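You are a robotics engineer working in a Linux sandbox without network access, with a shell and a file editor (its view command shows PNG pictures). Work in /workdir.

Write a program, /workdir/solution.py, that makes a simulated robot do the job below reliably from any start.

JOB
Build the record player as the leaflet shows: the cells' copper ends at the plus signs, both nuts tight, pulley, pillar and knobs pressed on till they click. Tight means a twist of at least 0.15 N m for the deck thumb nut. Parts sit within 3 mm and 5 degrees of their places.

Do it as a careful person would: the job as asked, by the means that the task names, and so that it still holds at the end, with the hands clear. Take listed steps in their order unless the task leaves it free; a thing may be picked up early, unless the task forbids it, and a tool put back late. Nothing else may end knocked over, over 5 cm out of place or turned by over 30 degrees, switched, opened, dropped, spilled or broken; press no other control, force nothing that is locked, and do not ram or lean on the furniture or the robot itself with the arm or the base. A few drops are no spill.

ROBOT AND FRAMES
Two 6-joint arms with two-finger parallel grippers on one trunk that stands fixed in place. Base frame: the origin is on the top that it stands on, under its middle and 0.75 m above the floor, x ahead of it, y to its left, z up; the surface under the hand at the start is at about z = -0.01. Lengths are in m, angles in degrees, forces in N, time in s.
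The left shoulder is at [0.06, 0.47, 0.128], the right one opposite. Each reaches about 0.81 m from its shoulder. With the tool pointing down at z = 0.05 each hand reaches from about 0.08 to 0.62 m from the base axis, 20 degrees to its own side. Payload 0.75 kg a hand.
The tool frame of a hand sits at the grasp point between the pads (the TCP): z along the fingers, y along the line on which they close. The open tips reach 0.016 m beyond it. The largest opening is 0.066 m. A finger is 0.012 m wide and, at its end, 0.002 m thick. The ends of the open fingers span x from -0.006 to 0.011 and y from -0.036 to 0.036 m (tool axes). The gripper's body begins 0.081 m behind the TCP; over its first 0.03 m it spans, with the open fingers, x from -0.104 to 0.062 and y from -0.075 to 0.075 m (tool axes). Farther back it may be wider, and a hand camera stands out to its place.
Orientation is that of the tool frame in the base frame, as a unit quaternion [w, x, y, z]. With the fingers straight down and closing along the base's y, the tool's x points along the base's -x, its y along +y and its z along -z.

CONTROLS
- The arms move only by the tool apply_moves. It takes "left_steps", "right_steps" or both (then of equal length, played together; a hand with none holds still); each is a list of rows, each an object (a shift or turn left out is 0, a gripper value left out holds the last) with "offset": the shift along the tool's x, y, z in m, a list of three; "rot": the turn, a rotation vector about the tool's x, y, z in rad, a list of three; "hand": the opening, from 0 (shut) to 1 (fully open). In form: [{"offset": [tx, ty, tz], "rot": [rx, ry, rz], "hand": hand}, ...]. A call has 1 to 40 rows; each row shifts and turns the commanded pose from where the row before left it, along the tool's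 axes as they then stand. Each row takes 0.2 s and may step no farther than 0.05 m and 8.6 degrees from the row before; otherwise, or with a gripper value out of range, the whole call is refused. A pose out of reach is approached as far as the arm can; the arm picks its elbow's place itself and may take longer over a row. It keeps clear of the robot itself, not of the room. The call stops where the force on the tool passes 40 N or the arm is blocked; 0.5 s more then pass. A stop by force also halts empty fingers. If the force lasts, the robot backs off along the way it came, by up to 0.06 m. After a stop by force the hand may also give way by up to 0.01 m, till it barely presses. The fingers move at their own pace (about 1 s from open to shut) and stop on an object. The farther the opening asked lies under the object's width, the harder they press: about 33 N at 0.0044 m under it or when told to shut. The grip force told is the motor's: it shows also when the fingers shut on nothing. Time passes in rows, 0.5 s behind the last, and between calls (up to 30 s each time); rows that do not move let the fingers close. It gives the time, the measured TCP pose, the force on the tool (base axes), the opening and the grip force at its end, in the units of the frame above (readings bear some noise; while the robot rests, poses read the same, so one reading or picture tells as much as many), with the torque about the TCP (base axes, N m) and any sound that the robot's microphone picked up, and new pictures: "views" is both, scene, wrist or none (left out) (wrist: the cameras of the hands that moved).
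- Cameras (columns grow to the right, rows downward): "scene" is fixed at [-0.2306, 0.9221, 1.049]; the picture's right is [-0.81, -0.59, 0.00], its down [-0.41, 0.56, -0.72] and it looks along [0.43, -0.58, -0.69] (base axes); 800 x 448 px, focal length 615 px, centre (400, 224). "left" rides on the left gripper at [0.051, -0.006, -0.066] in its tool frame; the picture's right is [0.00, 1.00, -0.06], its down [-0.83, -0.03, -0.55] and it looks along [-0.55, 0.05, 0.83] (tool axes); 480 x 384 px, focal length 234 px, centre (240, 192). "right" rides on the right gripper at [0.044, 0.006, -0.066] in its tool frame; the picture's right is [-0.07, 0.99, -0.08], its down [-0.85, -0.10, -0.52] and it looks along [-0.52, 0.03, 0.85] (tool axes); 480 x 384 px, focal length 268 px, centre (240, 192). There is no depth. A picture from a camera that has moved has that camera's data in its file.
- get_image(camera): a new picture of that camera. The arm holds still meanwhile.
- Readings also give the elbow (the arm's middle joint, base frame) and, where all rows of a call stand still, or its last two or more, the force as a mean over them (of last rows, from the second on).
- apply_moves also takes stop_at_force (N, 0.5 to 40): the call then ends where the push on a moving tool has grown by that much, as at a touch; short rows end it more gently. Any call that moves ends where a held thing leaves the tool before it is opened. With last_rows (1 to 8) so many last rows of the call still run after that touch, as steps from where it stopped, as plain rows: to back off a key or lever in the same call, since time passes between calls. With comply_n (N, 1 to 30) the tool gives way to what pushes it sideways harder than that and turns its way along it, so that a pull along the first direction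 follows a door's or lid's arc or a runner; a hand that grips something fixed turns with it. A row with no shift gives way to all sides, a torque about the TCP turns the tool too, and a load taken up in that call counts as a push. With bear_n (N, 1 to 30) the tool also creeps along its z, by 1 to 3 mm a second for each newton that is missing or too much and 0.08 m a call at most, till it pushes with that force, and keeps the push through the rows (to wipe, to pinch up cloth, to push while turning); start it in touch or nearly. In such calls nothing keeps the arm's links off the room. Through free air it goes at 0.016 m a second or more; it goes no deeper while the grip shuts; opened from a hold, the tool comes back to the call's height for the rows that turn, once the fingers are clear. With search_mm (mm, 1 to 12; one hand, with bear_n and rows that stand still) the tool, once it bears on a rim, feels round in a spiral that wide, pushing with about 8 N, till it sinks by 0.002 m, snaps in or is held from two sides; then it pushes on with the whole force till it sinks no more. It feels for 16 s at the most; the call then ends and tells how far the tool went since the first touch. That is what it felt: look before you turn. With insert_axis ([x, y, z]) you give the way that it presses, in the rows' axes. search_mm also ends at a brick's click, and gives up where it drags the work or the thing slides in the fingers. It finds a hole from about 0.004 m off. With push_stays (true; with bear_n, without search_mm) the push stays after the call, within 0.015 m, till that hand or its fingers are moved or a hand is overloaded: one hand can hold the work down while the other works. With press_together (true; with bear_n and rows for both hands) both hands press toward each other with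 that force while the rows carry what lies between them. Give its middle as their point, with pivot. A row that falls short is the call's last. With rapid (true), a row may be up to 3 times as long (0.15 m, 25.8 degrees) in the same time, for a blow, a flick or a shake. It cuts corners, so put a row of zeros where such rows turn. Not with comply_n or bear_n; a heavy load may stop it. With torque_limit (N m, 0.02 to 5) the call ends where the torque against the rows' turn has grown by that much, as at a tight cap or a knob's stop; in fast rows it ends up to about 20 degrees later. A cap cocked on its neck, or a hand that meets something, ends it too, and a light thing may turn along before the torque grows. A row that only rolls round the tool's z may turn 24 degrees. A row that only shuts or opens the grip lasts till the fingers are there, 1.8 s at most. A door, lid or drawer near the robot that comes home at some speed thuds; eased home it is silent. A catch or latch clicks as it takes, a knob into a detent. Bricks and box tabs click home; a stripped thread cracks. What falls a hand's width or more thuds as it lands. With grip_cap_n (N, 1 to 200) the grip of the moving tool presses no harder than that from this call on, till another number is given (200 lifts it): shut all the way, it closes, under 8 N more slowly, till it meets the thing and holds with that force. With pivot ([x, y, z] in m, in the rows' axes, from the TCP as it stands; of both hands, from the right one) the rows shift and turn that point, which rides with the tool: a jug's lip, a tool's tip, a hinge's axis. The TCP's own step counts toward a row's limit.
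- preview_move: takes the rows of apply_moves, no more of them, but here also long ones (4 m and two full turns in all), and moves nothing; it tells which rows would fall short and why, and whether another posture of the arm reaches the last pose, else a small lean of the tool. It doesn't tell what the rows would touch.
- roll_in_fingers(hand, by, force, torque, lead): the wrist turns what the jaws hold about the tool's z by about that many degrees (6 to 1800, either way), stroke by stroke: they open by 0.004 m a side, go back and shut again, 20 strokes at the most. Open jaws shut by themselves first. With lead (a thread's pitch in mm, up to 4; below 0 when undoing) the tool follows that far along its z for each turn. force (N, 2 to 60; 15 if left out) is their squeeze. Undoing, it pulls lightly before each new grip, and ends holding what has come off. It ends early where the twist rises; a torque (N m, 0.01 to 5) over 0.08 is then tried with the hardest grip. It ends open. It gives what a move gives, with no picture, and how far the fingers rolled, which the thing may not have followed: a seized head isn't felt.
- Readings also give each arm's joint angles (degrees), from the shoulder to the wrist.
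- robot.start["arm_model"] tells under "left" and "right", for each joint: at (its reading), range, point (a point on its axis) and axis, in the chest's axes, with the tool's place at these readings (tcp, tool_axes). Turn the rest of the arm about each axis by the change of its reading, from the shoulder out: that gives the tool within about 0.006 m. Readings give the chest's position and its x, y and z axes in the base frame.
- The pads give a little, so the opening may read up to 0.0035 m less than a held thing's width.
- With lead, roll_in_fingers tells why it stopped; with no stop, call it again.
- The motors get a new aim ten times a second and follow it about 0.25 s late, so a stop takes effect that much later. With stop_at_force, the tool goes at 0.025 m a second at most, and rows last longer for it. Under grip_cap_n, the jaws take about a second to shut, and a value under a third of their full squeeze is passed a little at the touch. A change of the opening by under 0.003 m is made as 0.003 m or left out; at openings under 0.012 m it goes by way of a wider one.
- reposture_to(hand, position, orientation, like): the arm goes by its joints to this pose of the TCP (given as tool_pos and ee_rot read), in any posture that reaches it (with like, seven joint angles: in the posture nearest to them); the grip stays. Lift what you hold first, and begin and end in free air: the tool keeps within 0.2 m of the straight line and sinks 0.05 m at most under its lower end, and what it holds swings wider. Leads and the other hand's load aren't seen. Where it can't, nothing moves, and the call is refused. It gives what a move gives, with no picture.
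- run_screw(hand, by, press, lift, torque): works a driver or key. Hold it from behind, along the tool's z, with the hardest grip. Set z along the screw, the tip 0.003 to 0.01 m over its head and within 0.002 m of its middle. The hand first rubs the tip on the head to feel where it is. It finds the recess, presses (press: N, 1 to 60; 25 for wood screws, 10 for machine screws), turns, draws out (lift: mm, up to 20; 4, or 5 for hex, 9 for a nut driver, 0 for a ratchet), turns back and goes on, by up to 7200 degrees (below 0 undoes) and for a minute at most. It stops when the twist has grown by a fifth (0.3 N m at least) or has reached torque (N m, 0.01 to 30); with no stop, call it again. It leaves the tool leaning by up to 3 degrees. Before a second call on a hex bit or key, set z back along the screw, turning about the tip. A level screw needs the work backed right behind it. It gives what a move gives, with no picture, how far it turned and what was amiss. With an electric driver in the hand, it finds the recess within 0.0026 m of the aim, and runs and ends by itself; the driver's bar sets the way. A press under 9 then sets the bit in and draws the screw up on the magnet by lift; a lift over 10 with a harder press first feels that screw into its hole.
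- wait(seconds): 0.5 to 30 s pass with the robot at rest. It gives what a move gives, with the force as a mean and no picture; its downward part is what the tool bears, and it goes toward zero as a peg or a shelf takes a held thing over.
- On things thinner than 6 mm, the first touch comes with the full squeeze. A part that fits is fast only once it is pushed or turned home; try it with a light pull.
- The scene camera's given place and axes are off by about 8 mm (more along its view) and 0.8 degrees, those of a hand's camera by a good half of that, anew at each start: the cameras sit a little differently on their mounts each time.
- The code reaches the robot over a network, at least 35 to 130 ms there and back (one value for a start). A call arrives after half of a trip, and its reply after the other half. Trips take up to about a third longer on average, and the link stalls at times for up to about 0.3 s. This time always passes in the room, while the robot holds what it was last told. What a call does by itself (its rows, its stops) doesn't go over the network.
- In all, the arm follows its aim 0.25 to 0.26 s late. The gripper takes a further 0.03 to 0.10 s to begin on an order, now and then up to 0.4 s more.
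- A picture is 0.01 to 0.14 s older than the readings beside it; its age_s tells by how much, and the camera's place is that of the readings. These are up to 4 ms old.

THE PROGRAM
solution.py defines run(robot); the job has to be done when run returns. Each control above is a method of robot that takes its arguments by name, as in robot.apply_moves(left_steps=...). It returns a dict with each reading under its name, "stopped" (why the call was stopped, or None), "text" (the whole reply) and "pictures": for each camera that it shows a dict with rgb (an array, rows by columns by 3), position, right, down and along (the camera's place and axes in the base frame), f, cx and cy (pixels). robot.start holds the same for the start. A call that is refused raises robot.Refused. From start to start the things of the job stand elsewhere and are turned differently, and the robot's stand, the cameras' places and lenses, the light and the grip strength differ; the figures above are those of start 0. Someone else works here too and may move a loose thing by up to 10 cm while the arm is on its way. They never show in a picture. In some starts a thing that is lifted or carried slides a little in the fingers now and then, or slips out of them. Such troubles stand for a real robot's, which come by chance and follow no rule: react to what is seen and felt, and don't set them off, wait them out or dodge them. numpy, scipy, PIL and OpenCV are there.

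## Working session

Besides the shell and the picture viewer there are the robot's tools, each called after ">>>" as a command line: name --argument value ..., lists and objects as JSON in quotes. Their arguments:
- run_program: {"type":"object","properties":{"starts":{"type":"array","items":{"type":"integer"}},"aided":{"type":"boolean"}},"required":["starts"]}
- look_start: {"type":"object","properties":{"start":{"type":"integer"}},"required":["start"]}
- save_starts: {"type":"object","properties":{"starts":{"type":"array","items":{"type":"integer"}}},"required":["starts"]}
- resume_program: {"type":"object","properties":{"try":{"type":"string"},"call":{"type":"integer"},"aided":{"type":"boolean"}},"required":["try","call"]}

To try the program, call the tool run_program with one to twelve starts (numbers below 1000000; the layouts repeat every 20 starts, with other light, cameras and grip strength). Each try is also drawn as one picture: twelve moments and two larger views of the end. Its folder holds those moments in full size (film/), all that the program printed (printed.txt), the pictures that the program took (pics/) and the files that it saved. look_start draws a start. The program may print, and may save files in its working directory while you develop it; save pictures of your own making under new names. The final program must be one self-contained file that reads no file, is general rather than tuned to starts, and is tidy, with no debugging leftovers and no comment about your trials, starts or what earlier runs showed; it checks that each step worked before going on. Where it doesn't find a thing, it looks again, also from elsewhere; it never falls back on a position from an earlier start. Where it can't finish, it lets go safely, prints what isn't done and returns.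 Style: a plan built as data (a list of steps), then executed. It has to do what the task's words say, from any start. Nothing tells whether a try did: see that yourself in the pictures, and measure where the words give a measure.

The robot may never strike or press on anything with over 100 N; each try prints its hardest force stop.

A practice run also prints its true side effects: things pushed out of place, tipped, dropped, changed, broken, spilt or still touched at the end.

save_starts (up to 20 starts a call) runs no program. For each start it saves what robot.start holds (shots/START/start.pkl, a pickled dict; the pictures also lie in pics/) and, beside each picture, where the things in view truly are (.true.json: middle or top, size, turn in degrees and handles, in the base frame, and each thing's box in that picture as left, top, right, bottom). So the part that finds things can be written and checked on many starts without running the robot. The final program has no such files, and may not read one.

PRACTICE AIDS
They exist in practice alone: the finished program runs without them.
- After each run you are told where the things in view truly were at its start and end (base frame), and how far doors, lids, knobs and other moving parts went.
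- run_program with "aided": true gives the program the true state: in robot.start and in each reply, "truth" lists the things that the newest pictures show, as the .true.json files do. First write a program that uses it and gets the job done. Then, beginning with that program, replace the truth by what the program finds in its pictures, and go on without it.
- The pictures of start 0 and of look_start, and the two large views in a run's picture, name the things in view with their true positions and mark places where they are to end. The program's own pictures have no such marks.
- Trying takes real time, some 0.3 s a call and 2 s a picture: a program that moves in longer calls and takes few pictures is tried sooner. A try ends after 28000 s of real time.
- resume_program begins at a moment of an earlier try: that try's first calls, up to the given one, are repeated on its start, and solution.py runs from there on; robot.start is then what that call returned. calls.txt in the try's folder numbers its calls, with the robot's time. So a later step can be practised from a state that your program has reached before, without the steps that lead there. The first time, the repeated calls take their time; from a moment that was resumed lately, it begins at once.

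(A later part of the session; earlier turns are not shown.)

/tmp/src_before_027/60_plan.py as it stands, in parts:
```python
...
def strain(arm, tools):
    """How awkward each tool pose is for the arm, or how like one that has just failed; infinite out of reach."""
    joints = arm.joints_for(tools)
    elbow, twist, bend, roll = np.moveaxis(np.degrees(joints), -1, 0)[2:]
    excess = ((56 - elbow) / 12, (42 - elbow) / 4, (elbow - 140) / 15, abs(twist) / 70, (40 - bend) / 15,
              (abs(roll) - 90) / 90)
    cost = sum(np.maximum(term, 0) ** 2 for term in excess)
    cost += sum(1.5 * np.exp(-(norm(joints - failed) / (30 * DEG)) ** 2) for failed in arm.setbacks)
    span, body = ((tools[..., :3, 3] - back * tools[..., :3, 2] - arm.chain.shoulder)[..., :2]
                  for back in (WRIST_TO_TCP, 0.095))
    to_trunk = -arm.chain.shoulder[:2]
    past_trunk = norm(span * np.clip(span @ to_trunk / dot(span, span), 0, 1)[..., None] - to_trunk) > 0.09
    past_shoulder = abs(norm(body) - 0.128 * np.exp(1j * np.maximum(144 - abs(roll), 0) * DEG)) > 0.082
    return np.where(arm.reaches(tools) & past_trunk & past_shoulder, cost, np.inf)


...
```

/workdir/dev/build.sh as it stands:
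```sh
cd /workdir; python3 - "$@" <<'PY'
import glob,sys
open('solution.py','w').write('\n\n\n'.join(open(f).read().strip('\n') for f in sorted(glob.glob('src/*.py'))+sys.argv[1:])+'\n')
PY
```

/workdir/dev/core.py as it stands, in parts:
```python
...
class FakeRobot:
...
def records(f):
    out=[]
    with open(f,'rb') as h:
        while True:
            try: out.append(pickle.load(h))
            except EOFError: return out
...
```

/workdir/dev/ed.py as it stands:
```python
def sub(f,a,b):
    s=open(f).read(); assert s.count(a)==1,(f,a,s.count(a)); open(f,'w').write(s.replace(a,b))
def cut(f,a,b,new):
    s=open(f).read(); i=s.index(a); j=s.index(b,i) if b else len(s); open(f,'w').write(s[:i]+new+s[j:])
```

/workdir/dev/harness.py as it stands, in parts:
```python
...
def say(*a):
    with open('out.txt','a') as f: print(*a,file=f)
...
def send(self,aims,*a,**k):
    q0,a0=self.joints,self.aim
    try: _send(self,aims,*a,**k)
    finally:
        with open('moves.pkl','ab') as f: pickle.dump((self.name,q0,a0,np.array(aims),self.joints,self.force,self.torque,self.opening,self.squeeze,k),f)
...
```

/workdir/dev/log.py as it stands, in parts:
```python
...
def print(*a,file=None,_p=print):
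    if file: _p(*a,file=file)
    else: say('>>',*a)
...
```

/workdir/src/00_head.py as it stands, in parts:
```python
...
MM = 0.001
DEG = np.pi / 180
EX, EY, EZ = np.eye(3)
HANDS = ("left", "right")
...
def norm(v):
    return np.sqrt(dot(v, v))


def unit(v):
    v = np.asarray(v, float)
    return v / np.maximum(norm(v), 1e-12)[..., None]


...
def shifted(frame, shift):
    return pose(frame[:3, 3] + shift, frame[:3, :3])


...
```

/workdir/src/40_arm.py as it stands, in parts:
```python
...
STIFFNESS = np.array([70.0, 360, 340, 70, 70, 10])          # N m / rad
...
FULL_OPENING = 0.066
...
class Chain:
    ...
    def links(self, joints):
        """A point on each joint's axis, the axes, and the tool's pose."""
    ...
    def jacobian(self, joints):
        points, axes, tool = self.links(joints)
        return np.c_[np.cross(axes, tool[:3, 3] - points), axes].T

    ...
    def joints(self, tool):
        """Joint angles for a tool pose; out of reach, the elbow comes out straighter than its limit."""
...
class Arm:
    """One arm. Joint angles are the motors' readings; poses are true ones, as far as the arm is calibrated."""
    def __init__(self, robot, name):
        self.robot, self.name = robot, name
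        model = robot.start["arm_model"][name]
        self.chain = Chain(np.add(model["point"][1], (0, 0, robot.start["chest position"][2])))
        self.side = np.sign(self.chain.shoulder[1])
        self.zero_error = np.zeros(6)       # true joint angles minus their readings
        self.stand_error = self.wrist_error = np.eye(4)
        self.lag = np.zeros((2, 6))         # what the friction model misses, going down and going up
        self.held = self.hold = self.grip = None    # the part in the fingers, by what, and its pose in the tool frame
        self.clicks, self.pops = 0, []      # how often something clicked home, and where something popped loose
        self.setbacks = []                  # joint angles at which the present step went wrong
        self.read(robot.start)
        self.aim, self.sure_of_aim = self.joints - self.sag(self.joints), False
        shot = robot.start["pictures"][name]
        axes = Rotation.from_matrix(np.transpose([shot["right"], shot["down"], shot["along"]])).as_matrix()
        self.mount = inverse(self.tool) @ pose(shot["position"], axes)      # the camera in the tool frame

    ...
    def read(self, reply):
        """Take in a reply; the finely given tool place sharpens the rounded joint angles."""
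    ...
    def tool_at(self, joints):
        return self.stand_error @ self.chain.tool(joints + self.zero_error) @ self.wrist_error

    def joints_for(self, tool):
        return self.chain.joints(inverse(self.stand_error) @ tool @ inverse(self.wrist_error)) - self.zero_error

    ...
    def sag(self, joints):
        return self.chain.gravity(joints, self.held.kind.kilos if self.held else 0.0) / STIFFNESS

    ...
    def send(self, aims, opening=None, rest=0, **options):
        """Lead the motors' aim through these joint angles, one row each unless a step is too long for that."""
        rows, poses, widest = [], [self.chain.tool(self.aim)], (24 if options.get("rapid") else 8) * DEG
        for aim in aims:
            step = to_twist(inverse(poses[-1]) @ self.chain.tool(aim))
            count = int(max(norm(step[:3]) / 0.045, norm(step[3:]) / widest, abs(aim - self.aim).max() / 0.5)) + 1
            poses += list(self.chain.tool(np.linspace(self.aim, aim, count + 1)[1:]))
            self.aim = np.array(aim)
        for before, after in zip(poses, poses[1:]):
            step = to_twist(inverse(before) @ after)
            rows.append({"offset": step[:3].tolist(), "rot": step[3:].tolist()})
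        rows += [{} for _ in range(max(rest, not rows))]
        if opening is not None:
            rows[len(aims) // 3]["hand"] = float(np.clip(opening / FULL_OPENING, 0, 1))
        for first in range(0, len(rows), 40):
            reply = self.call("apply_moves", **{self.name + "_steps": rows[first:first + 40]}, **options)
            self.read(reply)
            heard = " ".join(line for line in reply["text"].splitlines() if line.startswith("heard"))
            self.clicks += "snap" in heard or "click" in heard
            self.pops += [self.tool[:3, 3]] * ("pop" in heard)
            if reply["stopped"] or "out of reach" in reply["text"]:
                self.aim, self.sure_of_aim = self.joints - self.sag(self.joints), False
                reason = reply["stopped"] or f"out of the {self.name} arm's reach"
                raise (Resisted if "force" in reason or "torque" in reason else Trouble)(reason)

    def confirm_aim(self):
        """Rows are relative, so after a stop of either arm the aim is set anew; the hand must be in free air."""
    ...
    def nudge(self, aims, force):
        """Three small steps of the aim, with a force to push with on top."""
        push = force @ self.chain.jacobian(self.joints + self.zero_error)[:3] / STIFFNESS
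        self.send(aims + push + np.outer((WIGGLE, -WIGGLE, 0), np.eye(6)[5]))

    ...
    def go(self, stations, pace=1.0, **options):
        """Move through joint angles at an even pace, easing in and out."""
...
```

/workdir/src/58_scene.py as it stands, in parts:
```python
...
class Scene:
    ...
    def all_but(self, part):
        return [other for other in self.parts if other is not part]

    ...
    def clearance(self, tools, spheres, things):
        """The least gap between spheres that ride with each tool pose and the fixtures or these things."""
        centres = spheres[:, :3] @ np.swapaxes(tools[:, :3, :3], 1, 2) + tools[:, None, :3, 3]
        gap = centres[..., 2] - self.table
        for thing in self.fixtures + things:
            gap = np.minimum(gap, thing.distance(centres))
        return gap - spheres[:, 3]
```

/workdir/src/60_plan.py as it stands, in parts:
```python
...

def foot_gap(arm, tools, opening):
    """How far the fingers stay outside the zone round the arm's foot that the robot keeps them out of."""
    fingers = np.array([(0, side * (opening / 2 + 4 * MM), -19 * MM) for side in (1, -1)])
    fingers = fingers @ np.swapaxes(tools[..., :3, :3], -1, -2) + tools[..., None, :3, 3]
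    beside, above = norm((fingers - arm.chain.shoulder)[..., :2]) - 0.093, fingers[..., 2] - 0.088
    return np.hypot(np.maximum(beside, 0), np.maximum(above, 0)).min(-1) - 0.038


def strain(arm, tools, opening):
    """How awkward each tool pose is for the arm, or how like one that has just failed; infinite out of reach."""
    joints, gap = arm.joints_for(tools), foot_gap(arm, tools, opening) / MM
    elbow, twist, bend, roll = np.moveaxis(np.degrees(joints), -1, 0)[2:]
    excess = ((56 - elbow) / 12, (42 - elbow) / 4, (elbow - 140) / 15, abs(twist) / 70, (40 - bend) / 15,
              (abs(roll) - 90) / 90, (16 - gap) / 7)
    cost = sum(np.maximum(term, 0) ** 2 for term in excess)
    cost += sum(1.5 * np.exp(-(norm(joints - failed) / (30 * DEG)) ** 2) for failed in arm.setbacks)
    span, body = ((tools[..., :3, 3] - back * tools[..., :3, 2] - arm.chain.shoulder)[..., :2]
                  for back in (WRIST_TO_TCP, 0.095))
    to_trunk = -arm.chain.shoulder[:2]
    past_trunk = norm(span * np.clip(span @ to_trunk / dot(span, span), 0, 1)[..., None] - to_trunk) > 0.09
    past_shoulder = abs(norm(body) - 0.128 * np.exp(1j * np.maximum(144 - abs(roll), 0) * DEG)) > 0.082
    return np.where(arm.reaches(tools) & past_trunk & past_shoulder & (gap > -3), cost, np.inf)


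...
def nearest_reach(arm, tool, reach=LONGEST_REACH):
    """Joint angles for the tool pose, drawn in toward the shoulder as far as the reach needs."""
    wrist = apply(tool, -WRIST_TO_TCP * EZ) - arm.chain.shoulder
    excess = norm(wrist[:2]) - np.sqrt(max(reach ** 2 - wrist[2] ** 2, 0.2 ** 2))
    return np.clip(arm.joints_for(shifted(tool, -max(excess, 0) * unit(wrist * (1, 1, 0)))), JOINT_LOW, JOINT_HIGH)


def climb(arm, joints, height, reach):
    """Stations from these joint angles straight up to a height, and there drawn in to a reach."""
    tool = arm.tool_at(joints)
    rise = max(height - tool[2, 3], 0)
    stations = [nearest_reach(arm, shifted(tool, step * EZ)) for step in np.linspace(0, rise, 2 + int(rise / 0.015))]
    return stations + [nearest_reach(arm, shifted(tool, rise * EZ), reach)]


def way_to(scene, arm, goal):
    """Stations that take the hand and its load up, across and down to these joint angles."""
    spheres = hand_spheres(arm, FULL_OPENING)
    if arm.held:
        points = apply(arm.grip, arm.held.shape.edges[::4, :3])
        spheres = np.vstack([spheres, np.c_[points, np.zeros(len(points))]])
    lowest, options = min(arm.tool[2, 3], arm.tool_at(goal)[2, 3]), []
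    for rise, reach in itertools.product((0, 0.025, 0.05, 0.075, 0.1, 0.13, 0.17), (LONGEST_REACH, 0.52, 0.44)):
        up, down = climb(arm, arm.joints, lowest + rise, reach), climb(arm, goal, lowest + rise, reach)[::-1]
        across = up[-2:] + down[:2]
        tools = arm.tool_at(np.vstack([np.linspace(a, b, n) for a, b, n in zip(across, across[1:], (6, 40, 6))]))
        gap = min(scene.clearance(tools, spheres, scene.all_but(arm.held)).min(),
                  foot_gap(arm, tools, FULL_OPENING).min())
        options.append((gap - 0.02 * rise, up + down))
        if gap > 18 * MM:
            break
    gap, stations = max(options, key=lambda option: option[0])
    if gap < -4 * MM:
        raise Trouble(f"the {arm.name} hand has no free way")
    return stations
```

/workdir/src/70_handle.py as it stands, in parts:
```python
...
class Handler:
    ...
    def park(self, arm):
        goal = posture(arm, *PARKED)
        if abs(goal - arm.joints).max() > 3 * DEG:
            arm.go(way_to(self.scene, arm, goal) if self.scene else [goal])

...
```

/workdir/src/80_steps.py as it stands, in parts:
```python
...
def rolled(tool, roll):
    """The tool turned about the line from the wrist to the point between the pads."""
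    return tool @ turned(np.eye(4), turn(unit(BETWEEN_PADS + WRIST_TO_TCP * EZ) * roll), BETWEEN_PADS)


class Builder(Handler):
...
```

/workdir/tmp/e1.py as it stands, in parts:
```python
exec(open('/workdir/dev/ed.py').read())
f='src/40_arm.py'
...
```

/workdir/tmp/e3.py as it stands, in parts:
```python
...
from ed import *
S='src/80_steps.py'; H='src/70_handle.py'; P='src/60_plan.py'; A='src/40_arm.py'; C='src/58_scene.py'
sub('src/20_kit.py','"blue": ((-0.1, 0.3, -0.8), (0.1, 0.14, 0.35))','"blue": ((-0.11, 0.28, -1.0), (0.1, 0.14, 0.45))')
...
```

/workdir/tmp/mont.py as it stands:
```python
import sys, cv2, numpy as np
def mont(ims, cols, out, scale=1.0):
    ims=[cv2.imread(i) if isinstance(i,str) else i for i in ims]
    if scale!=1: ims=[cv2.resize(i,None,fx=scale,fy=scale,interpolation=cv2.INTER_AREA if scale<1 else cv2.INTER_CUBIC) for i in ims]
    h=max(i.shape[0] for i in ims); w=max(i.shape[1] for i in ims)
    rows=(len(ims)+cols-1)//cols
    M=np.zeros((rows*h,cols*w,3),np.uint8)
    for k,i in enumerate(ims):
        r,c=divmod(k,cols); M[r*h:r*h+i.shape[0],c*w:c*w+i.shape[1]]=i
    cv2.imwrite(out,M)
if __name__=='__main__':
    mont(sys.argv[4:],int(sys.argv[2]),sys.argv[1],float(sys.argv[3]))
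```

```bash
cd /workdir && cp -r src /tmp/src_before_031 && python3 - <<'E'
exec(open('dev/ed.py').read())
f='src/60_plan.py'
cut(f,'def foot_gap','def strain','''def foot_gap(arm, joints, opening):
    """How far the fingers stay outside the zone round the arm's foot that the robot keeps them out of."""
    tools = arm.chain.tool(joints)
    fingers = np.array([(0, side * (opening / 2 + 4 * MM), -19 * MM) for side in (1, -1)])
    fingers = fingers @ np.swapaxes(tools[..., :3, :3], -1, -2) + tools[..., None, :3, 3]
    beside, above = norm((fingers - arm.chain.shoulder)[..., :2]) - 0.093, fingers[..., 2] - 0.088
    return np.hypot(np.maximum(beside, 0), np.maximum(above, 0)).min(-1) - 0.038


''')
sub(f,'''    joints, gap = arm.joints_for(tools), foot_gap(arm, tools, opening) / MM
''','''    joints = arm.joints_for(tools)
    gap = foot_gap(arm, joints, opening) / MM
''')
sub(f,'(16 - gap) / 7)','(18 + 2 * arm.refusals - gap) / 4)')
sub(f,'(gap > -3)','(gap > -8)')
cut(f,'def climb','def way_to','''def climb(arm, joints, height, reach):
    """Stations from these joint angles up to a height, away from the arm's foot, and there drawn in to a reach."""
    tool = arm.tool_at(joints)
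    rise, outward = max(height - tool[2, 3], 0), unit((tool[:3, 3] - arm.chain.shoulder) * (1, 1, 0))
    crowded = max(0.025 - foot_gap(arm, joints, FULL_OPENING), 0)
    tools = [shifted(tool, step * EZ + np.clip(step - 0.015, 0, crowded) * outward)
             for step in np.linspace(0, rise, 2 + int(rise / 0.015))]
    return [nearest_reach(arm, tool) for tool in tools] + [nearest_reach(arm, tools[-1], reach)]


''')
sub(f,'''        tools = arm.tool_at(np.vstack([np.linspace(a, b, n) for a, b, n in zip(across, across[1:], (6, 40, 6))]))
        gap = min(scene.clearance(tools, spheres, scene.all_but(arm.held)).min(),
                  foot_gap(arm, tools, FULL_OPENING).min())
''','''        path = np.vstack([np.linspace(a, b, n) for a, b, n in zip(across, across[1:], (6, 40, 6))])
        gap = min(scene.clearance(arm.tool_at(path), spheres, scene.all_but(arm.held)).min(),
                  foot_gap(arm, path, FULL_OPENING).min())
''')
f='src/40_arm.py'
sub(f,'''        self.setbacks = []                  # joint angles at which the present step went wrong
''','''        self.setbacks = []                  # joint angles at which the present step went wrong
        self.refusals = 0                   # how often the robot has kept the hand off its own body
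''')
sub(f,'''            if reply["stopped"] or "out of reach"''','''            self.refusals += "robot's body" in reply["text"]
            if reply["stopped"] or "out of reach"''')
E
cat dev/nutlog.py; python3 dev/nutlog.py 029/55 6 | cut -c1-250; python3 dev/nutlog.py 029/55 5 | cut -c1-250
```

```text
import sys,re
r,step=sys.argv[1].split('/'),sys.argv[2]; want=list(map(int,sys.argv[3:]))
L=open(f'/workdir/runs/{r[0]}_start{r[1]}/out.txt').read().split(f'STEP {step} ')[1].split('STEP')[0].splitlines(); cur=[]; k=0
for l in L:
    m=re.match(r' +n roll (\S+) twist (\S+) \[(.*?)\] w(\S+) \S+ \[(.*)\]',l)
    if m: cur.append((float(m[1]),float(m[2]),[float(x) for x in m[3].split()],float(m[4]),[float(x) for x in m[5].split()]))
    elif l.startswith('    follow'): print(l.strip()[:28],'; quick roll %.0f tw %.2f'%cur[0][:2] if cur else ''); cur=[]
    elif l.startswith('  tighten'):
        print('  #%d'%k,l.strip())
        if k in want:
            p0=cur[0][4]; print('     ',' | '.join('%.0f %s F%.0f,%.0f w%.1f d%.1f,%.1f'%(c[0],('%.2f'%c[1])[1:],c[2][0],c[2][1],c[3],c[4][0]-p0[0],c[4][1]-p0[1]) for c in cur[::max(1,len(cur)//18)]))
        k+=1; cur=[]
    elif l.startswith(('  truth','>>')): print(l[:110])
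follow [-0.1 0.3 0.3] 0.25 p 
follow [-0.5 0.2 -0.1] 0.17  
  truth nut [121.2 -83.2 56.5] tilt 0 yaw -17.0 case [0.433, -0.011] -90.0
  truth nut [-121.2 83.2 62.7] tilt 0 yaw 123.0 case [0.433, -0.011] -90.0
follow [0.1 -0.8 -0.0] 0.23  
follow [-0.5 0.3 0.0] 0.15 p 
  #0 tighten 0.10 idle 0.12 after 318 deg x 1.1 w 23.2
follow [-0.4 0.6 0.1] 0.14 p 
  #1 tighten 0.09 idle 0.12 after 321 deg x 0.7 w 23.2
follow [-0.2 0.2 -0.0] 0.13  
  #2 tighten 0.10 idle 0.12 after 243 deg x 3.2 w 23.2
follow [-4.0 2.7 0.0] 0.18 p 
  #3 tighten 0.09 idle 0.12 after 324 deg x 1.3 w 23.0
follow [-3.6 2.3 -0.0] 0.18  
  #4 tighten 0.04 idle 0.12 after 321 deg x 0.9 w 23.0
follow [-3.8 3.0 0.0] 0.18 p 
  #5 tighten 0.00 idle 0.12 after 2 deg x 3.2 w 23.0
follow [-4.4 2.6 0.0] 0.21 p 
  #6 tighten 0.26 idle 0.12 after 212 deg x 0.4 w 22.7
>> Done: second nut tight
follow [-0.3 0.3 0.3] 0.26 p 
  truth nut [122.6 -81.1 62.7] tilt 0 yaw -23.0 case [0.433, -0.011] -91.0
follow [-0.4 0.8 0.2] 0.36 p 
follow [0.9 -0.5 -0.0] 0.18  
follow [-0.4 -0.0 0.0] 0.12  ; quick roll 160 tw 0.15
follow [0.1 0.1 -0.0] 0.17 p ; quick roll 160 tw 0.15
follow [0.0 0.4 -0.0] 0.12 p ; quick roll 160 tw 0.14
follow [0.2 0.0 -0.0] 0.12 p ; quick roll 161 tw 0.16
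follow [-0.2 -0.1 -0.0] 0.14 ; quick roll 160 tw 0.07
  #0 tighten 0.03 idle 0.14 after 322 deg x -0.4 w 22.7
follow [0.1 -0.1 -0.0] 0.27  
  #1 tighten 0.27 idle 0.14 after 241 deg x -0.7 w 22.7
>> Done: first nut tight
```

```bash
cd /workdir && cat > /tmp/n.py <<'E'
exec(open('/workdir/dev/core.py').read())
r=sys.argv[1].split('/'); M=records(f'/workdir/runs/{r[0]}_start{r[1]}/moves.pkl')
rb=FakeRobot(int(r[1])%20); A={h:Arm(rb,h) for h in HANDS}
idx=[i for i,m in enumerate(M) if m[9].get('rapid') and m[0]==sys.argv[2]]
last=None; run=0
for i in range(idx[0]-int(sys.argv[3]),min(idx[-1]+8,len(M))):
    n,q0,a0,aims,q,F,T,o,s,k=M[i]
    a=A[n]; aim=aims[-1] if len(aims) else a0
    single=len(aims)==1 and abs(aim[5]-a0[5])>2*DEG
    run=run+1 if single else 0
    if run>1 and run%18: continue
    w=lambda q:norm(a.chain.links(q)[0][3]-a.chain.shoulder)/MM
    P=lambda q:a.chain.tool(q)[:3,3]-a.chain.shoulder
    print(i,len(aims),'q',np.round(q/DEG,1),'aim-q',np.round((aim+a.sag(q)-q)/DEG,1),'wr %.1f/%.1f'%(w(q),w(aim)),'r %.1f/%.1f z %.1f/%.1f'%(norm(P(q)[:2])/MM,norm(P(aim+a.sag(q))[:2])/MM,P(q)[2]/MM,P(aim+a.sag(q))[2]/MM),'F',np.round(F),'%.0f'%(o/MM),*[x[0] for x in k])
E
python3 /tmp/n.py 029/55 left 3 | sed 's/  */ /g' | head -64
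```

```text
445 19 q [-49.1 38.3 56.5 26.7 78.8 -74.8] aim-q [-0.3 0.9 -0.2 0.1 0.2 0.2] wr 559.2/561.0 r 562.5/562.5 z -3.9/-11.5 F [-5. 6. -1.] 66 r o
446 18 q [ -36. 46.2 42.7 -4.6 86.9 -155.9] aim-q [ 0.3 0.8 -0.2 -0.2 0. -0.4] wr 583.1/584.4 r 572.6/572.7 z -28.6/-35.4 F [-12. 8. -2.] 34 r o
447 6 q [ -36.1 46.7 47.1 -4.7 82.6 -155.7] aim-q [-0.3 0.7 0.1 -0.1 -0.2 0.1] wr 576.4/577.3 r 571.4/571.2 z -56.6/-63.4 F [-9. 8. -1.] 34
448 1 q [ -36.1 46.4 46.7 -4.5 82.4 -160.1] aim-q [-0.2 -0.8 -0.2 -0. -0.2 -0.3] wr 577.1/578.4 r 573.8/575.7 z -51.0/-42.1 F [ 1. -0. -4.] 34 r r
449 3 q [ -36.1 46.5 47.1 -4.7 82.6 -159.9] aim-q [-0.2 0.8 0.2 -0.1 -0. 0.1] wr 576.4/577.1 r 571.5/569.9 z -54.1/-63.0 F [-5. 5. 0.] 34
450 0 q [ -36. 46.5 47.1 -4.7 82.6 -159.9] aim-q [-0.3 0.8 0.2 -0.1 -0. 0.1] wr 576.4/577.1 r 571.5/569.9 z -54.1/-63.0 F [-5. 4. 0.] 23 o r
451 1 q [ -36. 46.5 47. -4.7 82.6 -159.9] aim-q [ 0. -0.1 0.2 -0. -0.1 -0.1] wr 576.5/577.2 r 571.6/571.5 z -54.3/-54.0 F [-2. 2. -1.] 23
452 17 q [ -36. 46.4 47.2 -4.6 82.4 -155.3] aim-q [ -0.5 -0.2 -0.8 -0.3 0.6 315.4] wr 576.2/578.5 r 571.8/573.0 z -54.0/-47.4 F [-9. 5. -4.] 23 r t
453 1 q [ -36. 46.4 47.2 -4.7 82.4 -154. ] aim-q [-0. 0. -0. 0.1 -0. 1.2] wr 576.2/577.2 r 571.8/571.9 z -54.0/-54.0 F [-6. 3. -4.] 23
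470 1 q [ -35.9 46.6 46.7 -4.2 82. -101.1] aim-q [-0.1 -0.2 0.6 0.1 -0.3 1.2] wr 577.1/577.2 r 575.0/574.1 z -53.2/-54.3 F [-7. 5. -3.] 24
488 1 q [-36.1 46.8 46.3 -5.2 81. 7. ] aim-q [ 0. -0.3 1. 0.1 -0.4 1.3] wr 577.7/577.1 r 580.0/577.7 z -51.7/-54.3 F [ 8. -6. 4.] 23
506 1 q [-36.2 46.6 46.5 -5.9 82.6 115. ] aim-q [ 0.2 -0.2 0.8 0.1 -0.8 1.4] wr 577.3/577.0 r 573.7/573.4 z -52.0/-54.4 F [ 4. -2. 7.] 24
515 3 q [-36.2 46.7 46.4 -5.2 83.2 162.5] aim-q [ 0.1 -0.3 0.8 -0. -0.4 0.7] wr 577.5/577.3 r 571.8/570.4 z -52.3/-53.8 F [-9. 5. -5.] 23
516 0 q [-36.2 46.6 46.7 -5.2 83.1 162.5] aim-q [ 0.1 -0.2 0.5 -0. -0.2 0.7] wr 577.0/577.3 r 571.1/570.4 z -53.1/-53.8 F [ 0. -1. -0.] 34 o r
517 17 q [ -36. 46.6 47. -5. 82.5 -160.6] aim-q [-0.3 0.3 0.4 -0. -0.7 0.4] wr 576.5/576.9 r 572.0/572.4 z -54.5/-59.4 F [-11. 8. -1.] 34 r r
518 3 q [ -36. 46.7 46.3 -4.6 83.3 -160.8] aim-q [-0.2 -1. 0.5 -0.1 -0.7 0.9] wr 577.7/577.9 r 571.8/573.3 z -51.6/-44.1 F [-2. 2. -2.] 34
519 3 q [ -36.1 46.6 46.5 -4.9 82.9 -160.8] aim-q [-0.3 -0.9 1.1 -0.1 -0.8 0.9] wr 577.4/576.6 r 572.8/572.1 z -51.8/-48.8 F [ 6. -4. 1.] 34
520 3 q [ -36. 46.6 46.9 -4.8 82.5 -160.9] aim-q [ 0.3 -1. 1.1 0.1 -0.8 1.1] wr 576.7/575.9 r 572.3/571.7 z -54.0/-50.0 F [10. -8. 1.] 34
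521 0 q [ -36. 46.5 47.1 -4.9 82.4 -160.9] aim-q [ 0.3 -0.9 0.9 0.2 -0.6 1.1] wr 576.4/575.9 r 572.0/571.7 z -54.6/-50.0 F [10. -8. 1.] 23 o r
522 1 q [ -36. 46.6 47. -4.9 82.5 -161.5] aim-q [-0. -0.1 0.2 -0. -0.2 0.5] wr 576.6/577.2 r 572.1/572.1 z -54.5/-54.4 F [-1. 1. 0.] 23
523 1 q [ -36. 46.6 46.9 -4.9 82.6 -159.7] aim-q [-0. -0.2 0.3 0. -0.3 1.2] wr 576.7/577.2 r 572.2/572.1 z -54.4/-54.5 F [-5. 4. 1.] 23
540 1 q [-35.9 47. 46.2 -4.4 82. -68.5] aim-q [-0.1 -0.5 1.1 0. -0.9 1.4] wr 577.9/577.1 r 576.7/576.1 z -53.7/-54.9 F [ 4. -3. 3.] 24
558 1 q [-36.1 47.1 45.8 -5.9 81.8 39.8] aim-q [ 0.1 -0.6 1.6 0. -1.1 1.4] wr 578.5/577.0 r 578.8/577.4 z -52.8/-54.8 F [-3. 2. -0.] 23
576 1 q [-36.1 47. 46.1 -6.2 82.8 106. ] aim-q [ 0.1 -0.5 1.2 0.1 -1.2 1.2] wr 578.0/577.0 r 574.2/574.2 z -53.1/-54.9 F [ 2. -2. 2.] 24
586 3 q [-36.1 46.8 46.5 -5.4 83.2 159.4] aim-q [ 0.1 -0.3 0.4 -0.1 -0.1 0.5] wr 577.4/577.8 r 571.4/570.6 z -53.7/-52.5 F [ 4. -3. 0.] 23
587 0 q [-36.1 46.8 46.5 -5.4 83.4 159.4] aim-q [ 0.1 -0.3 0.3 -0.1 -0.3 0.5] wr 577.3/577.8 r 570.6/570.6 z -53.9/-52.5 F [ 3. -2. -0.] 34 o r
588 16 q [ -36.1 46.4 47.1 -4.9 82.5 -160.9] aim-q [-0.2 0.6 0.3 -0.3 -0.3 0.7] wr 576.5/577.0 r 572.2/571.8 z -53.1/-60.2 F [-4. 4. 0.] 34 r r
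589 3 q [ -36.1 46.7 47.1 -4.7 82.7 -160.8] aim-q [-0.2 0.6 0.6 0.2 -0.6 0.9] wr 576.4/576.5 r 571.1/570.2 z -56.2/-64.7 F [-3. 1. 2.] 34
590 0 q [ -36.1 46.8 47. -4.5 82.9 -160.8] aim-q [-0.2 0.4 0.6 -0. -0.8 0.9] wr 576.5/576.5 r 570.4/570.2 z -57.3/-64.7 F [-7. 6. 0.] 23 o r
591 1 q [ -36.1 46.8 47. -4.5 82.9 -161.2] aim-q [ 0. -0.1 0.1 -0. -0.1 0.3] wr 576.5/577.4 r 570.4/570.4 z -57.4/-57.1 F [-4. 3. -4.] 23
592 1 q [ -36.1 46.9 46.9 -4.5 83.1 -159.5] aim-q [-0. -0.1 0.2 0. -0.3 1.1] wr 576.7/577.4 r 569.9/570.5 z -57.3/-57.2 F [-10. 6. -5.] 23
609 1 q [-35.9 47.1 46.3 -3.8 82.4 -68. ] aim-q [-0.2 -0.3 0.9 -0.2 -0.8 1. ] wr 577.7/577.3 r 574.7/574.5 z -56.2/-57.6 F [-5. 4. -4.] 24
627 1 q [-36.3 47.2 46. -5.7 82.1 39.9] aim-q [ 0.2 -0.4 1.3 0.3 -0.9 1.4] wr 578.2/577.2 r 577.0/575.7 z -54.6/-57.5 F [-6. 3. -3.] 23
642 3 q [-36.5 47.1 46.1 -5.8 83.3 81.5] aim-q [ 0.2 -0.3 0.4 -0.1 -0.3 0.8] wr 578.0/578.3 r 572.4/571.9 z -54.7/-53.9 F [-7. 5. -6.] 23
643 0 q [-36.5 47.1 45.5 -5.8 84.2 81.5] aim-q [ 0.2 -0.3 1. -0.1 -1.2 0.8] wr 578.9/578.3 r 571.3/572.0 z -52.0/-53.9 F [-7. 5. -3.] 34 o r
644 13 q [ -36.7 46.1 47.8 -3.3 82.1 -161.3] aim-q [-0.1 0.2 0.9 -0.2 -1.2 0.6] wr 575.3/574.9 r 570.8/571.4 z -54.6/-61.2 F [-10. 8. -1.] 34 r r
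645 3 q [ -36.7 46.2 47.8 -2.8 84. -160.9] aim-q [-0.1 0.2 0.5 -0. -0.8 1. ] wr 575.3/575.5 r 564.1/564.9 z -55.5/-59.9 F [-8. 6. -0.] 34
646 3 q [ -36.9 47.3 45.6 -3.2 84.8 -161. ] aim-q [-0.1 0.1 1.1 0.1 -1.5 1.1] wr 578.7/578.0 r 568.6/569.6 z -54.7/-61.5 F [-11. 8. -2.] 34
647 3 q [ -36.6 46.8 46.7 -2.9 84. -160.8] aim-q [ 0.4 -1.3 1.2 0.1 -1. 1.1] wr 577.1/576.1 r 567.7/567.8 z -55.7/-49.3 F [12. -9. 1.] 34
648 0 q [ -36.7 46.7 46.9 -2.9 83.9 -160.7] aim-q [ 0.5 -1.2 1. 0.1 -0.9 1. ] wr 576.7/576.1 r 567.3/567.8 z -55.7/-49.3 F [10. -9. 0.] 23 o r
649 1 q [ -36.7 46.7 46.8 -2.9 84. -160.9] aim-q [-0. -0.1 0.2 -0. -0.2 0.1] wr 576.9/577.5 r 567.4/567.3 z -55.5/-55.6 F [-4. 4. -0.] 23
650 1 q [ -36.7 46.9 46.5 -2.9 84.7 -159.4] aim-q [ 0. -0.3 0.5 0. -0.9 1.1] wr 577.4/577.5 r 566.1/567.4 z -55.6/-55.6 F [-6. 5. -1.] 23
667 1 q [-36.7 47.2 45.8 -2.3 83.9 -68. ] aim-q [ 0. -0.5 1.3 -0.1 -1.3 1.1] wr 578.5/577.5 r 571.1/571.4 z -54.6/-56.1 F [-1. 1. 0.] 24
685 1 q [-36.8 47.3 45.4 -3.8 83.8 39.8] aim-q [ 0.1 -0.7 1.8 -0. -1.6 1.6] wr 579.1/577.4 r 572.9/572.6 z -53.6/-56.1 F [-2. -1. 2.] 23
703 1 q [-36.8 47.1 45.8 -4. 85.1 127.2] aim-q [ 0.1 -0.5 1.4 0. -1.7 1.2] wr 578.5/577.3 r 567.2/568.4 z -53.9/-56.2 F [-2. 3. 2.] 23
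710 3 q [-36.8 47.4 45.1 -3.4 86.8 162.6] aim-q [ 0.1 -0.8 1.1 -0. -1.5 0.8] wr 579.5/578.8 r 563.2/565.3 z -53.5/-51.5 F [-12. 8. -9.] 23
711 0 q [-36.8 47.4 45.2 -3.4 86.9 162.6] aim-q [ 0.1 -0.7 1. -0. -1.6 0.8] wr 579.4/578.8 r 562.8/565.3 z -53.5/-51.5 F [-3. 2. -1.] 34 o r
712 17 q [ -36.9 47.4 45.2 -3. 85.6 -160.7] aim-q [-0.1 0.3 0.9 -0.1 -1. 0.4] wr 579.4/579.0 r 567.1/567.0 z -54.0/-61.3 F [-5. 3. 1.] 34 r r
713 3 q [ -36.9 48. 44.9 -2.2 87.8 -160.8] aim-q [-0.1 0.2 0.9 -0.1 -1.3 0.9] wr 579.9/579.4 r 560.0/560.6 z -58.1/-65.3 F [-11. 8. -0.] 34
714 3 q [ -37.1 48.3 43. -2.5 87.9 -160.9] aim-q [-0.2 -0.1 0.9 -0.1 -1. 0.9] wr 582.7/582.3 r 566.5/566.5 z -51.5/-55.5 F [ 4. -3. 1.] 34
715 3 q [ -37. 48. 44.4 -2.4 87.2 -160.7] aim-q [ 0.4 -1.4 1.5 0.1 -1.1 0.8] wr 580.6/579.2 r 563.9/563.5 z -55.8/-50.2 F [ 14. -10. 2.] 34
716 0 q [ -37. 47.9 44.6 -2.3 87.1 -160.7] aim-q [ 0.4 -1.3 1.3 -0. -1. 0.8] wr 580.4/579.2 r 563.8/563.5 z -55.8/-50.2 F [ 12. -10. 0.] 23 o r
717 1 q [ -37. 48. 44.3 -2.3 87.4 -161. ] aim-q [ 0. -0.2 0.4 -0. -0.4 0.2] wr 580.8/581.1 r 563.6/563.8 z -55.4/-55.7 F [-9. 6. -1.] 23
718 1 q [ -37. 48. 44.2 -2.3 87.6 -159.4] aim-q [ 0. -0.2 0.5 0. -0.6 1.1] wr 580.9/581.1 r 563.1/563.8 z -55.3/-55.7 F [-7. 4. 0.] 23
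735 1 q [-37. 48.4 43.5 -1.8 87.2 -68.1] aim-q [ 0. -0.6 1.3 0. -1.5 1.3] wr 582.0/581.0 r 566.8/567.9 z -55.3/-56.3 F [-4. 2. 0.] 24
753 1 q [-37. 48.5 43.2 -3.1 87.1 39.7] aim-q [ 0.1 -0.7 1.6 -0.2 -1.7 1.6] wr 582.4/581.0 r 568.4/569.1 z -54.5/-56.4 F [-8. 7. 0.] 23
771 1 q [-37.1 48.5 43.3 -2.9 88.6 147.8] aim-q [ 0.1 -0.6 1.6 -0.2 -1.8 1.5] wr 582.3/580.9 r 562.9/564.1 z -54.5/-56.5 F [ 2. -1. -1.] 23
774 3 q [-37.2 48.6 43. -2.6 89.6 159. ] aim-q [ 0.2 -0.7 0.6 -0.1 -1.1 0.9] wr 582.7/582.6 r 560.1/562.0 z -54.4/-51.4 F [-8. 6. -1.] 23
775 0 q [-37.2 48.6 43.1 -2.6 89.7 159. ] aim-q [ 0.2 -0.6 0.6 -0.1 -1.2 0.9] wr 582.6/582.6 r 559.5/562.0 z -54.3/-51.4 F [-4. 3. -1.] 34 o r
776 16 q [ -37.2 48.6 42.7 -1.9 89.2 -160.7] aim-q [-0.1 0.2 1.4 -0.3 -1.7 0.5] wr 583.2/582.0 r 562.7/563.2 z -52.7/-61.7 F [-11. 9. -1.] 34 r r
777 3 q [ -37.2 49.2 42.1 -1.5 91.1 -160.7] aim-q [-0.1 0.2 1.5 0. -1.3 0.9] wr 584.0/582.7 r 557.6/556.2 z -55.4/-65.5 F [1. 0. 2.] 34
778 0 q [ -37.3 49.3 42. -1.4 91.2 -160.7] aim-q [-0.1 0.2 1.6 -0.1 -1.4 0.9] wr 584.1/582.7 r 557.5/556.2 z -55.5/-65.5 F [-1. 2. 1.] 23 o r
779 1 q [ -37.3 49.5 41.5 -1.5 92. -161. ] aim-q [-0. -0.3 0.6 0.1 -0.9 0.2] wr 584.8/584.8 r 556.2/557.6 z -55.3/-55.4 F [-12. 10. -8.] 23
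780 1 q [ -37.3 49.9 40.7 -1.4 92.8 -159.5] aim-q [-0. -0.8 1.4 0. -1.7 1.2] wr 585.9/584.8 r 556.0/557.6 z -55.2/-55.4 F [-13. 10. -8.] 23
```

```bash
cd /workdir && cat > dev/offs.py <<'E'
exec(open('/workdir/dev/core.py').read())
r=sys.argv[1].split('/'); M=records(f'/workdir/runs/{r[0]}_start{r[1]}/moves.pkl')
rb=FakeRobot(int(r[1])%20); A={h:Arm(rb,h) for h in HANDS}; run=0
for i in range(int(sys.argv[2]),int(sys.argv[3])):
    n,q0,a0,aims,q,F,T,o,s,k=M[i]
    a=A[n]; aim=aims[-1] if len(aims) else a0
    single=len(aims)==1 and abs(aim[5]-a0[5])>2*DEG
    run=run+1 if single else 0
    if run>2 and run%int(sys.argv[4]): continue
    cmd=q-a.sag(q)-np.r_[F,T]@a.chain.jacobian(q)/STIFFNESS
    Ta,Tc=a.chain.tool(aim),a.chain.tool(cmd); rad=unit((Ta[:3,3]-a.chain.shoulder)*(1,1,0))
    print(i,len(aims),'q3 %.0f q6 %.0f'%(q[2]/DEG,q[5]/DEG),'cmd-aim',np.round((cmd-aim)[1:5]/DEG,1),'dr %.1f dz %.1f pitch %.1f'%((Tc-Ta)[:3,3]@rad/MM,(Tc-Ta)[2,3]/MM,(cmd-aim)[[1,2,4]].sum()/DEG),'%.0f'%(o/MM),*[x[0] for x in k])
E
python3 dev/offs.py 029/55 440 660 10 | sed 's/  */ /g'
```

```text
440 3 q3 49 q6 -156 cmd-aim [ 0.2 -0.1 0. 1.7] dr -5.7 dz -1.4 pitch 1.8 23
441 3 q3 49 q6 -156 cmd-aim [-0.6 -0.7 -0.2 -0.9] dr 6.2 dz 10.1 pitch -2.2 23
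442 0 q3 49 q6 -156 cmd-aim [-0.5 -0.7 -0.2 -0.6] dr 5.1 dz 9.2 pitch -1.8 34 o r
443 6 q3 46 q6 -156 cmd-aim [ 0.3 0.5 -0.2 0.2] dr -2.2 dz -5.8 pitch 1.0 34
444 5 q3 58 q6 -154 cmd-aim [ 0.7 -0.4 0.1 1.8] dr -4.5 dz -5.8 pitch 2.1 66 r o
445 19 q3 56 q6 -75 cmd-aim [-1. -0.1 0. -1.5] dr 5.1 dz 10.7 pitch -2.6 66 r o
446 18 q3 43 q6 -156 cmd-aim [-1. -0.3 0.2 -2.3] dr 9.2 dz 13.2 pitch -3.7 34 r o
447 6 q3 47 q6 -156 cmd-aim [-0.9 -0.6 0. -1.8] dr 8.8 dz 12.7 pitch -3.2 34
448 1 q3 47 q6 -160 cmd-aim [ 0.4 0. -0.1 0.3] dr -1.3 dz -4.4 pitch 0.7 34 r r
449 3 q3 47 q6 -160 cmd-aim [-0.8 -0.4 -0.1 -1.1] dr 5.9 dz 11.1 pitch -2.3 34
450 0 q3 47 q6 -160 cmd-aim [-0.8 -0.4 -0. -1. ] dr 5.7 dz 11.0 pitch -2.3 23 o r
451 1 q3 47 q6 -160 cmd-aim [ 0. -0.3 -0. -0.3] dr 2.2 dz 1.5 pitch -0.6 23
452 17 q3 47 q6 -155 cmd-aim [-0.2 0.2 0.4 -2.1] dr 6.4 dz 1.6 pitch -2.1 23 r t
453 1 q3 47 q6 -154 cmd-aim [-0.4 -0.5 -0. -1.1] dr 5.8 dz 7.6 pitch -2.0 23
454 1 q3 47 q6 -152 cmd-aim [0.1 0.3 0.1 0.6] dr -3.0 dz -2.3 pitch 0.9 23
462 1 q3 47 q6 -125 cmd-aim [0.3 0.1 0. 0.7] dr -3.2 dz -3.6 pitch 1.1 24
472 1 q3 47 q6 -89 cmd-aim [ 0.2 -0.4 0. -0.1] dr 1.6 dz 0.4 pitch -0.3 24
482 1 q3 46 q6 -29 cmd-aim [ 0.2 -1. 0. -0.4] dr 4.7 dz 3.9 pitch -1.2 24
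492 1 q3 46 q6 31 cmd-aim [ 0.5 -1.1 0.1 0.4] dr 2.0 dz 1.0 pitch -0.2 23
502 1 q3 46 q6 91 cmd-aim [ 0.4 -1. -0. 0.8] dr 0.5 dz 1.2 pitch 0.2 24
512 1 q3 47 q6 151 cmd-aim [ 0.6 -0.1 0.2 1.6] dr -5.5 dz -6.1 pitch 2.1 24
515 3 q3 46 q6 162 cmd-aim [-0.3 -1.4 -0.1 -1.3] dr 9.3 dz 10.8 pitch -2.9 23
516 0 q3 47 q6 162 cmd-aim [ 0.2 -0.4 0.1 0.4] dr 0.2 dz 0.8 pitch 0.1 34 o r
517 17 q3 47 q6 -161 cmd-aim [-0.5 -1. -0.1 -1.5] dr 8.7 dz 11.1 pitch -2.9 34 r r
518 3 q3 46 q6 -161 cmd-aim [ 0.8 -0.7 0. 0.2] dr 1.4 dz -4.0 pitch 0.3 34
519 3 q3 46 q6 -161 cmd-aim [ 1. -0.8 -0. 1.9] dr -4.3 dz -5.9 pitch 2.1 34
520 3 q3 47 q6 -161 cmd-aim [ 1.1 -0.6 0.1 2.8] dr -8.3 dz -9.0 pitch 3.3 34
521 0 q3 47 q6 -161 cmd-aim [ 1.2 -0.3 -0.1 2.7] dr -8.9 dz -10.4 pitch 3.5 23 o r
522 1 q3 47 q6 -162 cmd-aim [ 0.2 -0.2 -0.1 0.1] dr 0.5 dz -0.6 pitch 0.0 23
523 1 q3 47 q6 -160 cmd-aim [ 0.2 -0.5 0. -0.7] dr 4.2 dz 1.2 pitch -1.0 23
524 1 q3 47 q6 -157 cmd-aim [ 0.2 -0.2 0.3 0.6] dr -1.7 dz -1.7 pitch 0.7 23
532 1 q3 47 q6 -116 cmd-aim [ 0.1 -0.8 -0.1 -0.3] dr 3.9 dz 3.7 pitch -1.0 24
542 1 q3 46 q6 -56 cmd-aim [ 0.7 -0.8 -0. 1.4] dr -2.4 dz -3.1 pitch 1.3 24
552 1 q3 46 q6 4 cmd-aim [ 0.7 -1.6 0.3 0.9] dr 2.2 dz 1.8 pitch -0.1 23
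562 1 q3 46 q6 50 cmd-aim [ 0.4 -2. 0.1 0.2] dr 6.1 dz 6.9 pitch -1.3 23
572 1 q3 46 q6 82 cmd-aim [ 0.7 -1.4 0. 1. ] dr 1.2 dz 0.7 pitch 0.3 24
582 1 q3 46 q6 142 cmd-aim [ 0.6 -0.9 0.1 0.9] dr -0.5 dz -1.1 pitch 0.6 24
586 3 q3 47 q6 159 cmd-aim [ 0.4 -0.2 -0. 0.9] dr -2.6 dz -3.1 pitch 1.1 23
587 0 q3 47 q6 159 cmd-aim [ 0.3 -0.2 0.1 0.9] dr -2.8 dz -2.7 pitch 1.1 34 o r
588 16 q3 47 q6 -161 cmd-aim [-0.6 -0.4 0.1 -0.6] dr 4.0 dz 8.5 pitch -1.6 34 r r
589 3 q3 47 q6 -161 cmd-aim [-0.4 -0.6 0. 0.1] dr 2.1 dz 7.5 pitch -0.9 34
590 0 q3 47 q6 -161 cmd-aim [-0.5 -1. 0. -0.7] dr 6.2 dz 10.4 pitch -2.1 23 o r
591 1 q3 47 q6 -161 cmd-aim [-0.3 -0.5 -0.1 -0.7] dr 4.6 dz 6.3 pitch -1.6 23
592 1 q3 47 q6 -160 cmd-aim [-0.4 -0.9 0.1 -1.4] dr 8.1 dz 9.4 pitch -2.7 23
593 1 q3 47 q6 -157 cmd-aim [-0.2 -0.6 -0.1 -1. ] dr 5.7 dz 5.9 pitch -1.8 23
601 1 q3 47 q6 -116 cmd-aim [-0. -0.6 0.1 0. ] dr 2.0 dz 3.4 pitch -0.6 24
611 1 q3 46 q6 -56 cmd-aim [-0. -1.1 -0.1 0.3] dr 3.2 dz 6.5 pitch -0.9 24
621 1 q3 46 q6 4 cmd-aim [ 0.2 -1.3 0.2 -0.1] dr 4.9 dz 5.2 pitch -1.2 23
631 1 q3 46 q6 57 cmd-aim [-0.2 -2.2 0.1 -0.8] dr 10.2 dz 14.4 pitch -3.1 23
641 1 q3 46 q6 82 cmd-aim [ 0.4 -1.2 0.2 0.5] dr 2.2 dz 2.9 pitch -0.3 23
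642 3 q3 46 q6 82 cmd-aim [-0.3 -1.1 -0. -1.2] dr 8.0 dz 9.5 pitch -2.6 23
643 0 q3 46 q6 82 cmd-aim [ 0. -1.5 0. -0.2] dr 5.9 dz 8.1 pitch -1.7 34 o r
644 13 q3 48 q6 -161 cmd-aim [-0.4 -1.4 0.2 -0.9] dr 8.3 dz 12.1 pitch -2.6 34 r r
645 3 q3 48 q6 -161 cmd-aim [-0.3 -0.8 0. -0.7] dr 5.6 dz 7.7 pitch -1.8 34
646 3 q3 46 q6 -161 cmd-aim [-0.4 -1.7 -0.1 -0.8] dr 8.9 dz 13.6 pitch -2.8 34
647 3 q3 47 q6 -161 cmd-aim [ 1.5 -0.6 0. 3.4] dr -10.8 dz -12.2 pitch 4.3 34
648 0 q3 47 q6 -161 cmd-aim [ 1.3 -0.5 0.1 3.1] dr -9.9 dz -10.9 pitch 3.9 23 o r
649 1 q3 47 q6 -161 cmd-aim [ 0.1 -0.4 -0.1 -0.7] dr 3.7 dz 1.9 pitch -1.0 23
650 1 q3 46 q6 -159 cmd-aim [ 0.1 -0.9 0. -0.4] dr 4.3 dz 3.6 pitch -1.1 23
651 1 q3 46 q6 -157 cmd-aim [ 0.2 -0.9 0.2 0.3] dr 2.1 dz 2.5 pitch -0.4 23
659 1 q3 46 q6 -116 cmd-aim [ 0.3 -1.1 0.1 -0.1] dr 4.0 dz 3.7 pitch -0.9 23
```

```bash
cd /workdir && cat > body.py <<'E'
def run(robot):
    b=Builder(robot); arm=b.arms[0]; b.park(b.arms[1])
    def tell(tag): say(tag,'q3 %.1f q6 %.0f'%(arm.joints[2]/DEG,arm.joints[5]/DEG),np.round((arm.aim+arm.sag(arm.joints)-arm.joints)/DEG,1),'r %.1f'%(norm((arm.tool[:3,3]-arm.chain.shoulder)[:2])/MM))
    def confirm():
        arm.sure_of_aim=False; arm.confirm_aim(); tell('confirmed')
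    for q in ([-20,40,46,-4,89,-160],[-20,30,62,-4,84,-160]):
        arm.go([np.radians(q)],opening=.034,rest=2); tell('there'); confirm()
        for k in range(3):
            first=arm.aim.copy()
            for j in range(54):
                arm.send([arm.chain.joints(rolled(arm.chain.tool(arm.aim),5.9*DEG))])
                if j%9==8: tell('   step')
            tools=np.array([rolled(arm.chain.tool(arm.aim),-r*DEG) for r in np.linspace(0,5.9*54,17)[1:]])
            arm.send(arm.chain.joints(tools),rapid=True,rest=1); tell('back')
            if k==1:
                for j in range(6): arm.nudge(arm.aim,np.zeros(3))
                tell('nudged')
        confirm()
    b.park(arm)
E
bash dev/build.sh dev/harness.py body.py
```

```text
(no output)
```

>>> run_program --starts '[55]' --aided true

```text
start 55: the program ran to its end; ended at 312 s after 352 calls; force stops 0; side effects: none; picture: runs/031_start55/film.png
truly, at the start (base frame, m): record player case middle [0.433, -0.011, 0.034], turned -91.0 degrees; turntable motor middle [0.24, -0.186, 0.029], turned -89.0 degrees; small loudspeaker middle [0.228, -0.298, 0.017], turned 103.0 degrees; baby cell middle [0.298, 0.059, 0.015], turned 93.0 degrees; baby cell middle [0.247, 0.023, 0.015], turned 91.0 degrees; deck plate middle [0.371, 0.292, 0.027], turned -179.0 degrees; idler wheel middle [0.323, -0.238, 0.008], turned -89.0 degrees; turntable platter middle [0.453, -0.251, 0.015], turned -131.0 degrees; tone arm middle [0.145, 0.04, 0.003], turned -138.0 degrees; counterweight middle [0.234, -0.073, 0.012], turned -89.0 degrees; deck thumb nut middle [0.363, -0.379, 0.009], turned 169.0 degrees; deck thumb nut middle [0.479, -0.353, 0.009], turned -16.0 degrees; motor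 pulley middle [0.318, -0.175, 0.009], turned -89.0 degrees; tone arm pillar middle [0.351, -0.296, 0.014], turned -117.0 degrees; push-on control cap middle [0.158, -0.372, -0.001], turned 79.0 degrees; push-on control cap middle [0.328, -0.426, -0.001], turned 76.0 degrees
truly, at the end (base frame, m): record player case middle [0.433, -0.011, 0.034], turned -91.0 degrees; turntable motor middle [0.24, -0.186, 0.029], turned -89.0 degrees; small loudspeaker middle [0.228, -0.298, 0.017], turned 103.0 degrees; baby cell middle [0.298, 0.059, 0.015], turned 93.0 degrees; baby cell middle [0.247, 0.023, 0.015], turned 91.0 degrees; deck plate middle [0.371, 0.292, 0.027], turned -179.0 degrees; idler wheel middle [0.323, -0.238, 0.008], turned -89.0 degrees; turntable platter middle [0.453, -0.251, 0.015], turned -131.0 degrees; tone arm middle [0.145, 0.04, 0.003], turned -138.0 degrees; counterweight middle [0.234, -0.073, 0.012], turned -89.0 degrees; deck thumb nut middle [0.363, -0.379, 0.009], turned 169.0 degrees; deck thumb nut middle [0.479, -0.353, 0.009], turned -16.0 degrees; motor pulley middle [0.318, -0.175, 0.009], turned -89.0 degrees; tone arm pillar middle [0.351, -0.296, 0.014], turned -117.0 degrees; push-on control cap middle [0.158, -0.372, -0.001], turned 79.0 degrees; push-on control cap middle [0.328, -0.426, -0.001], turned 76.0 degrees
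```

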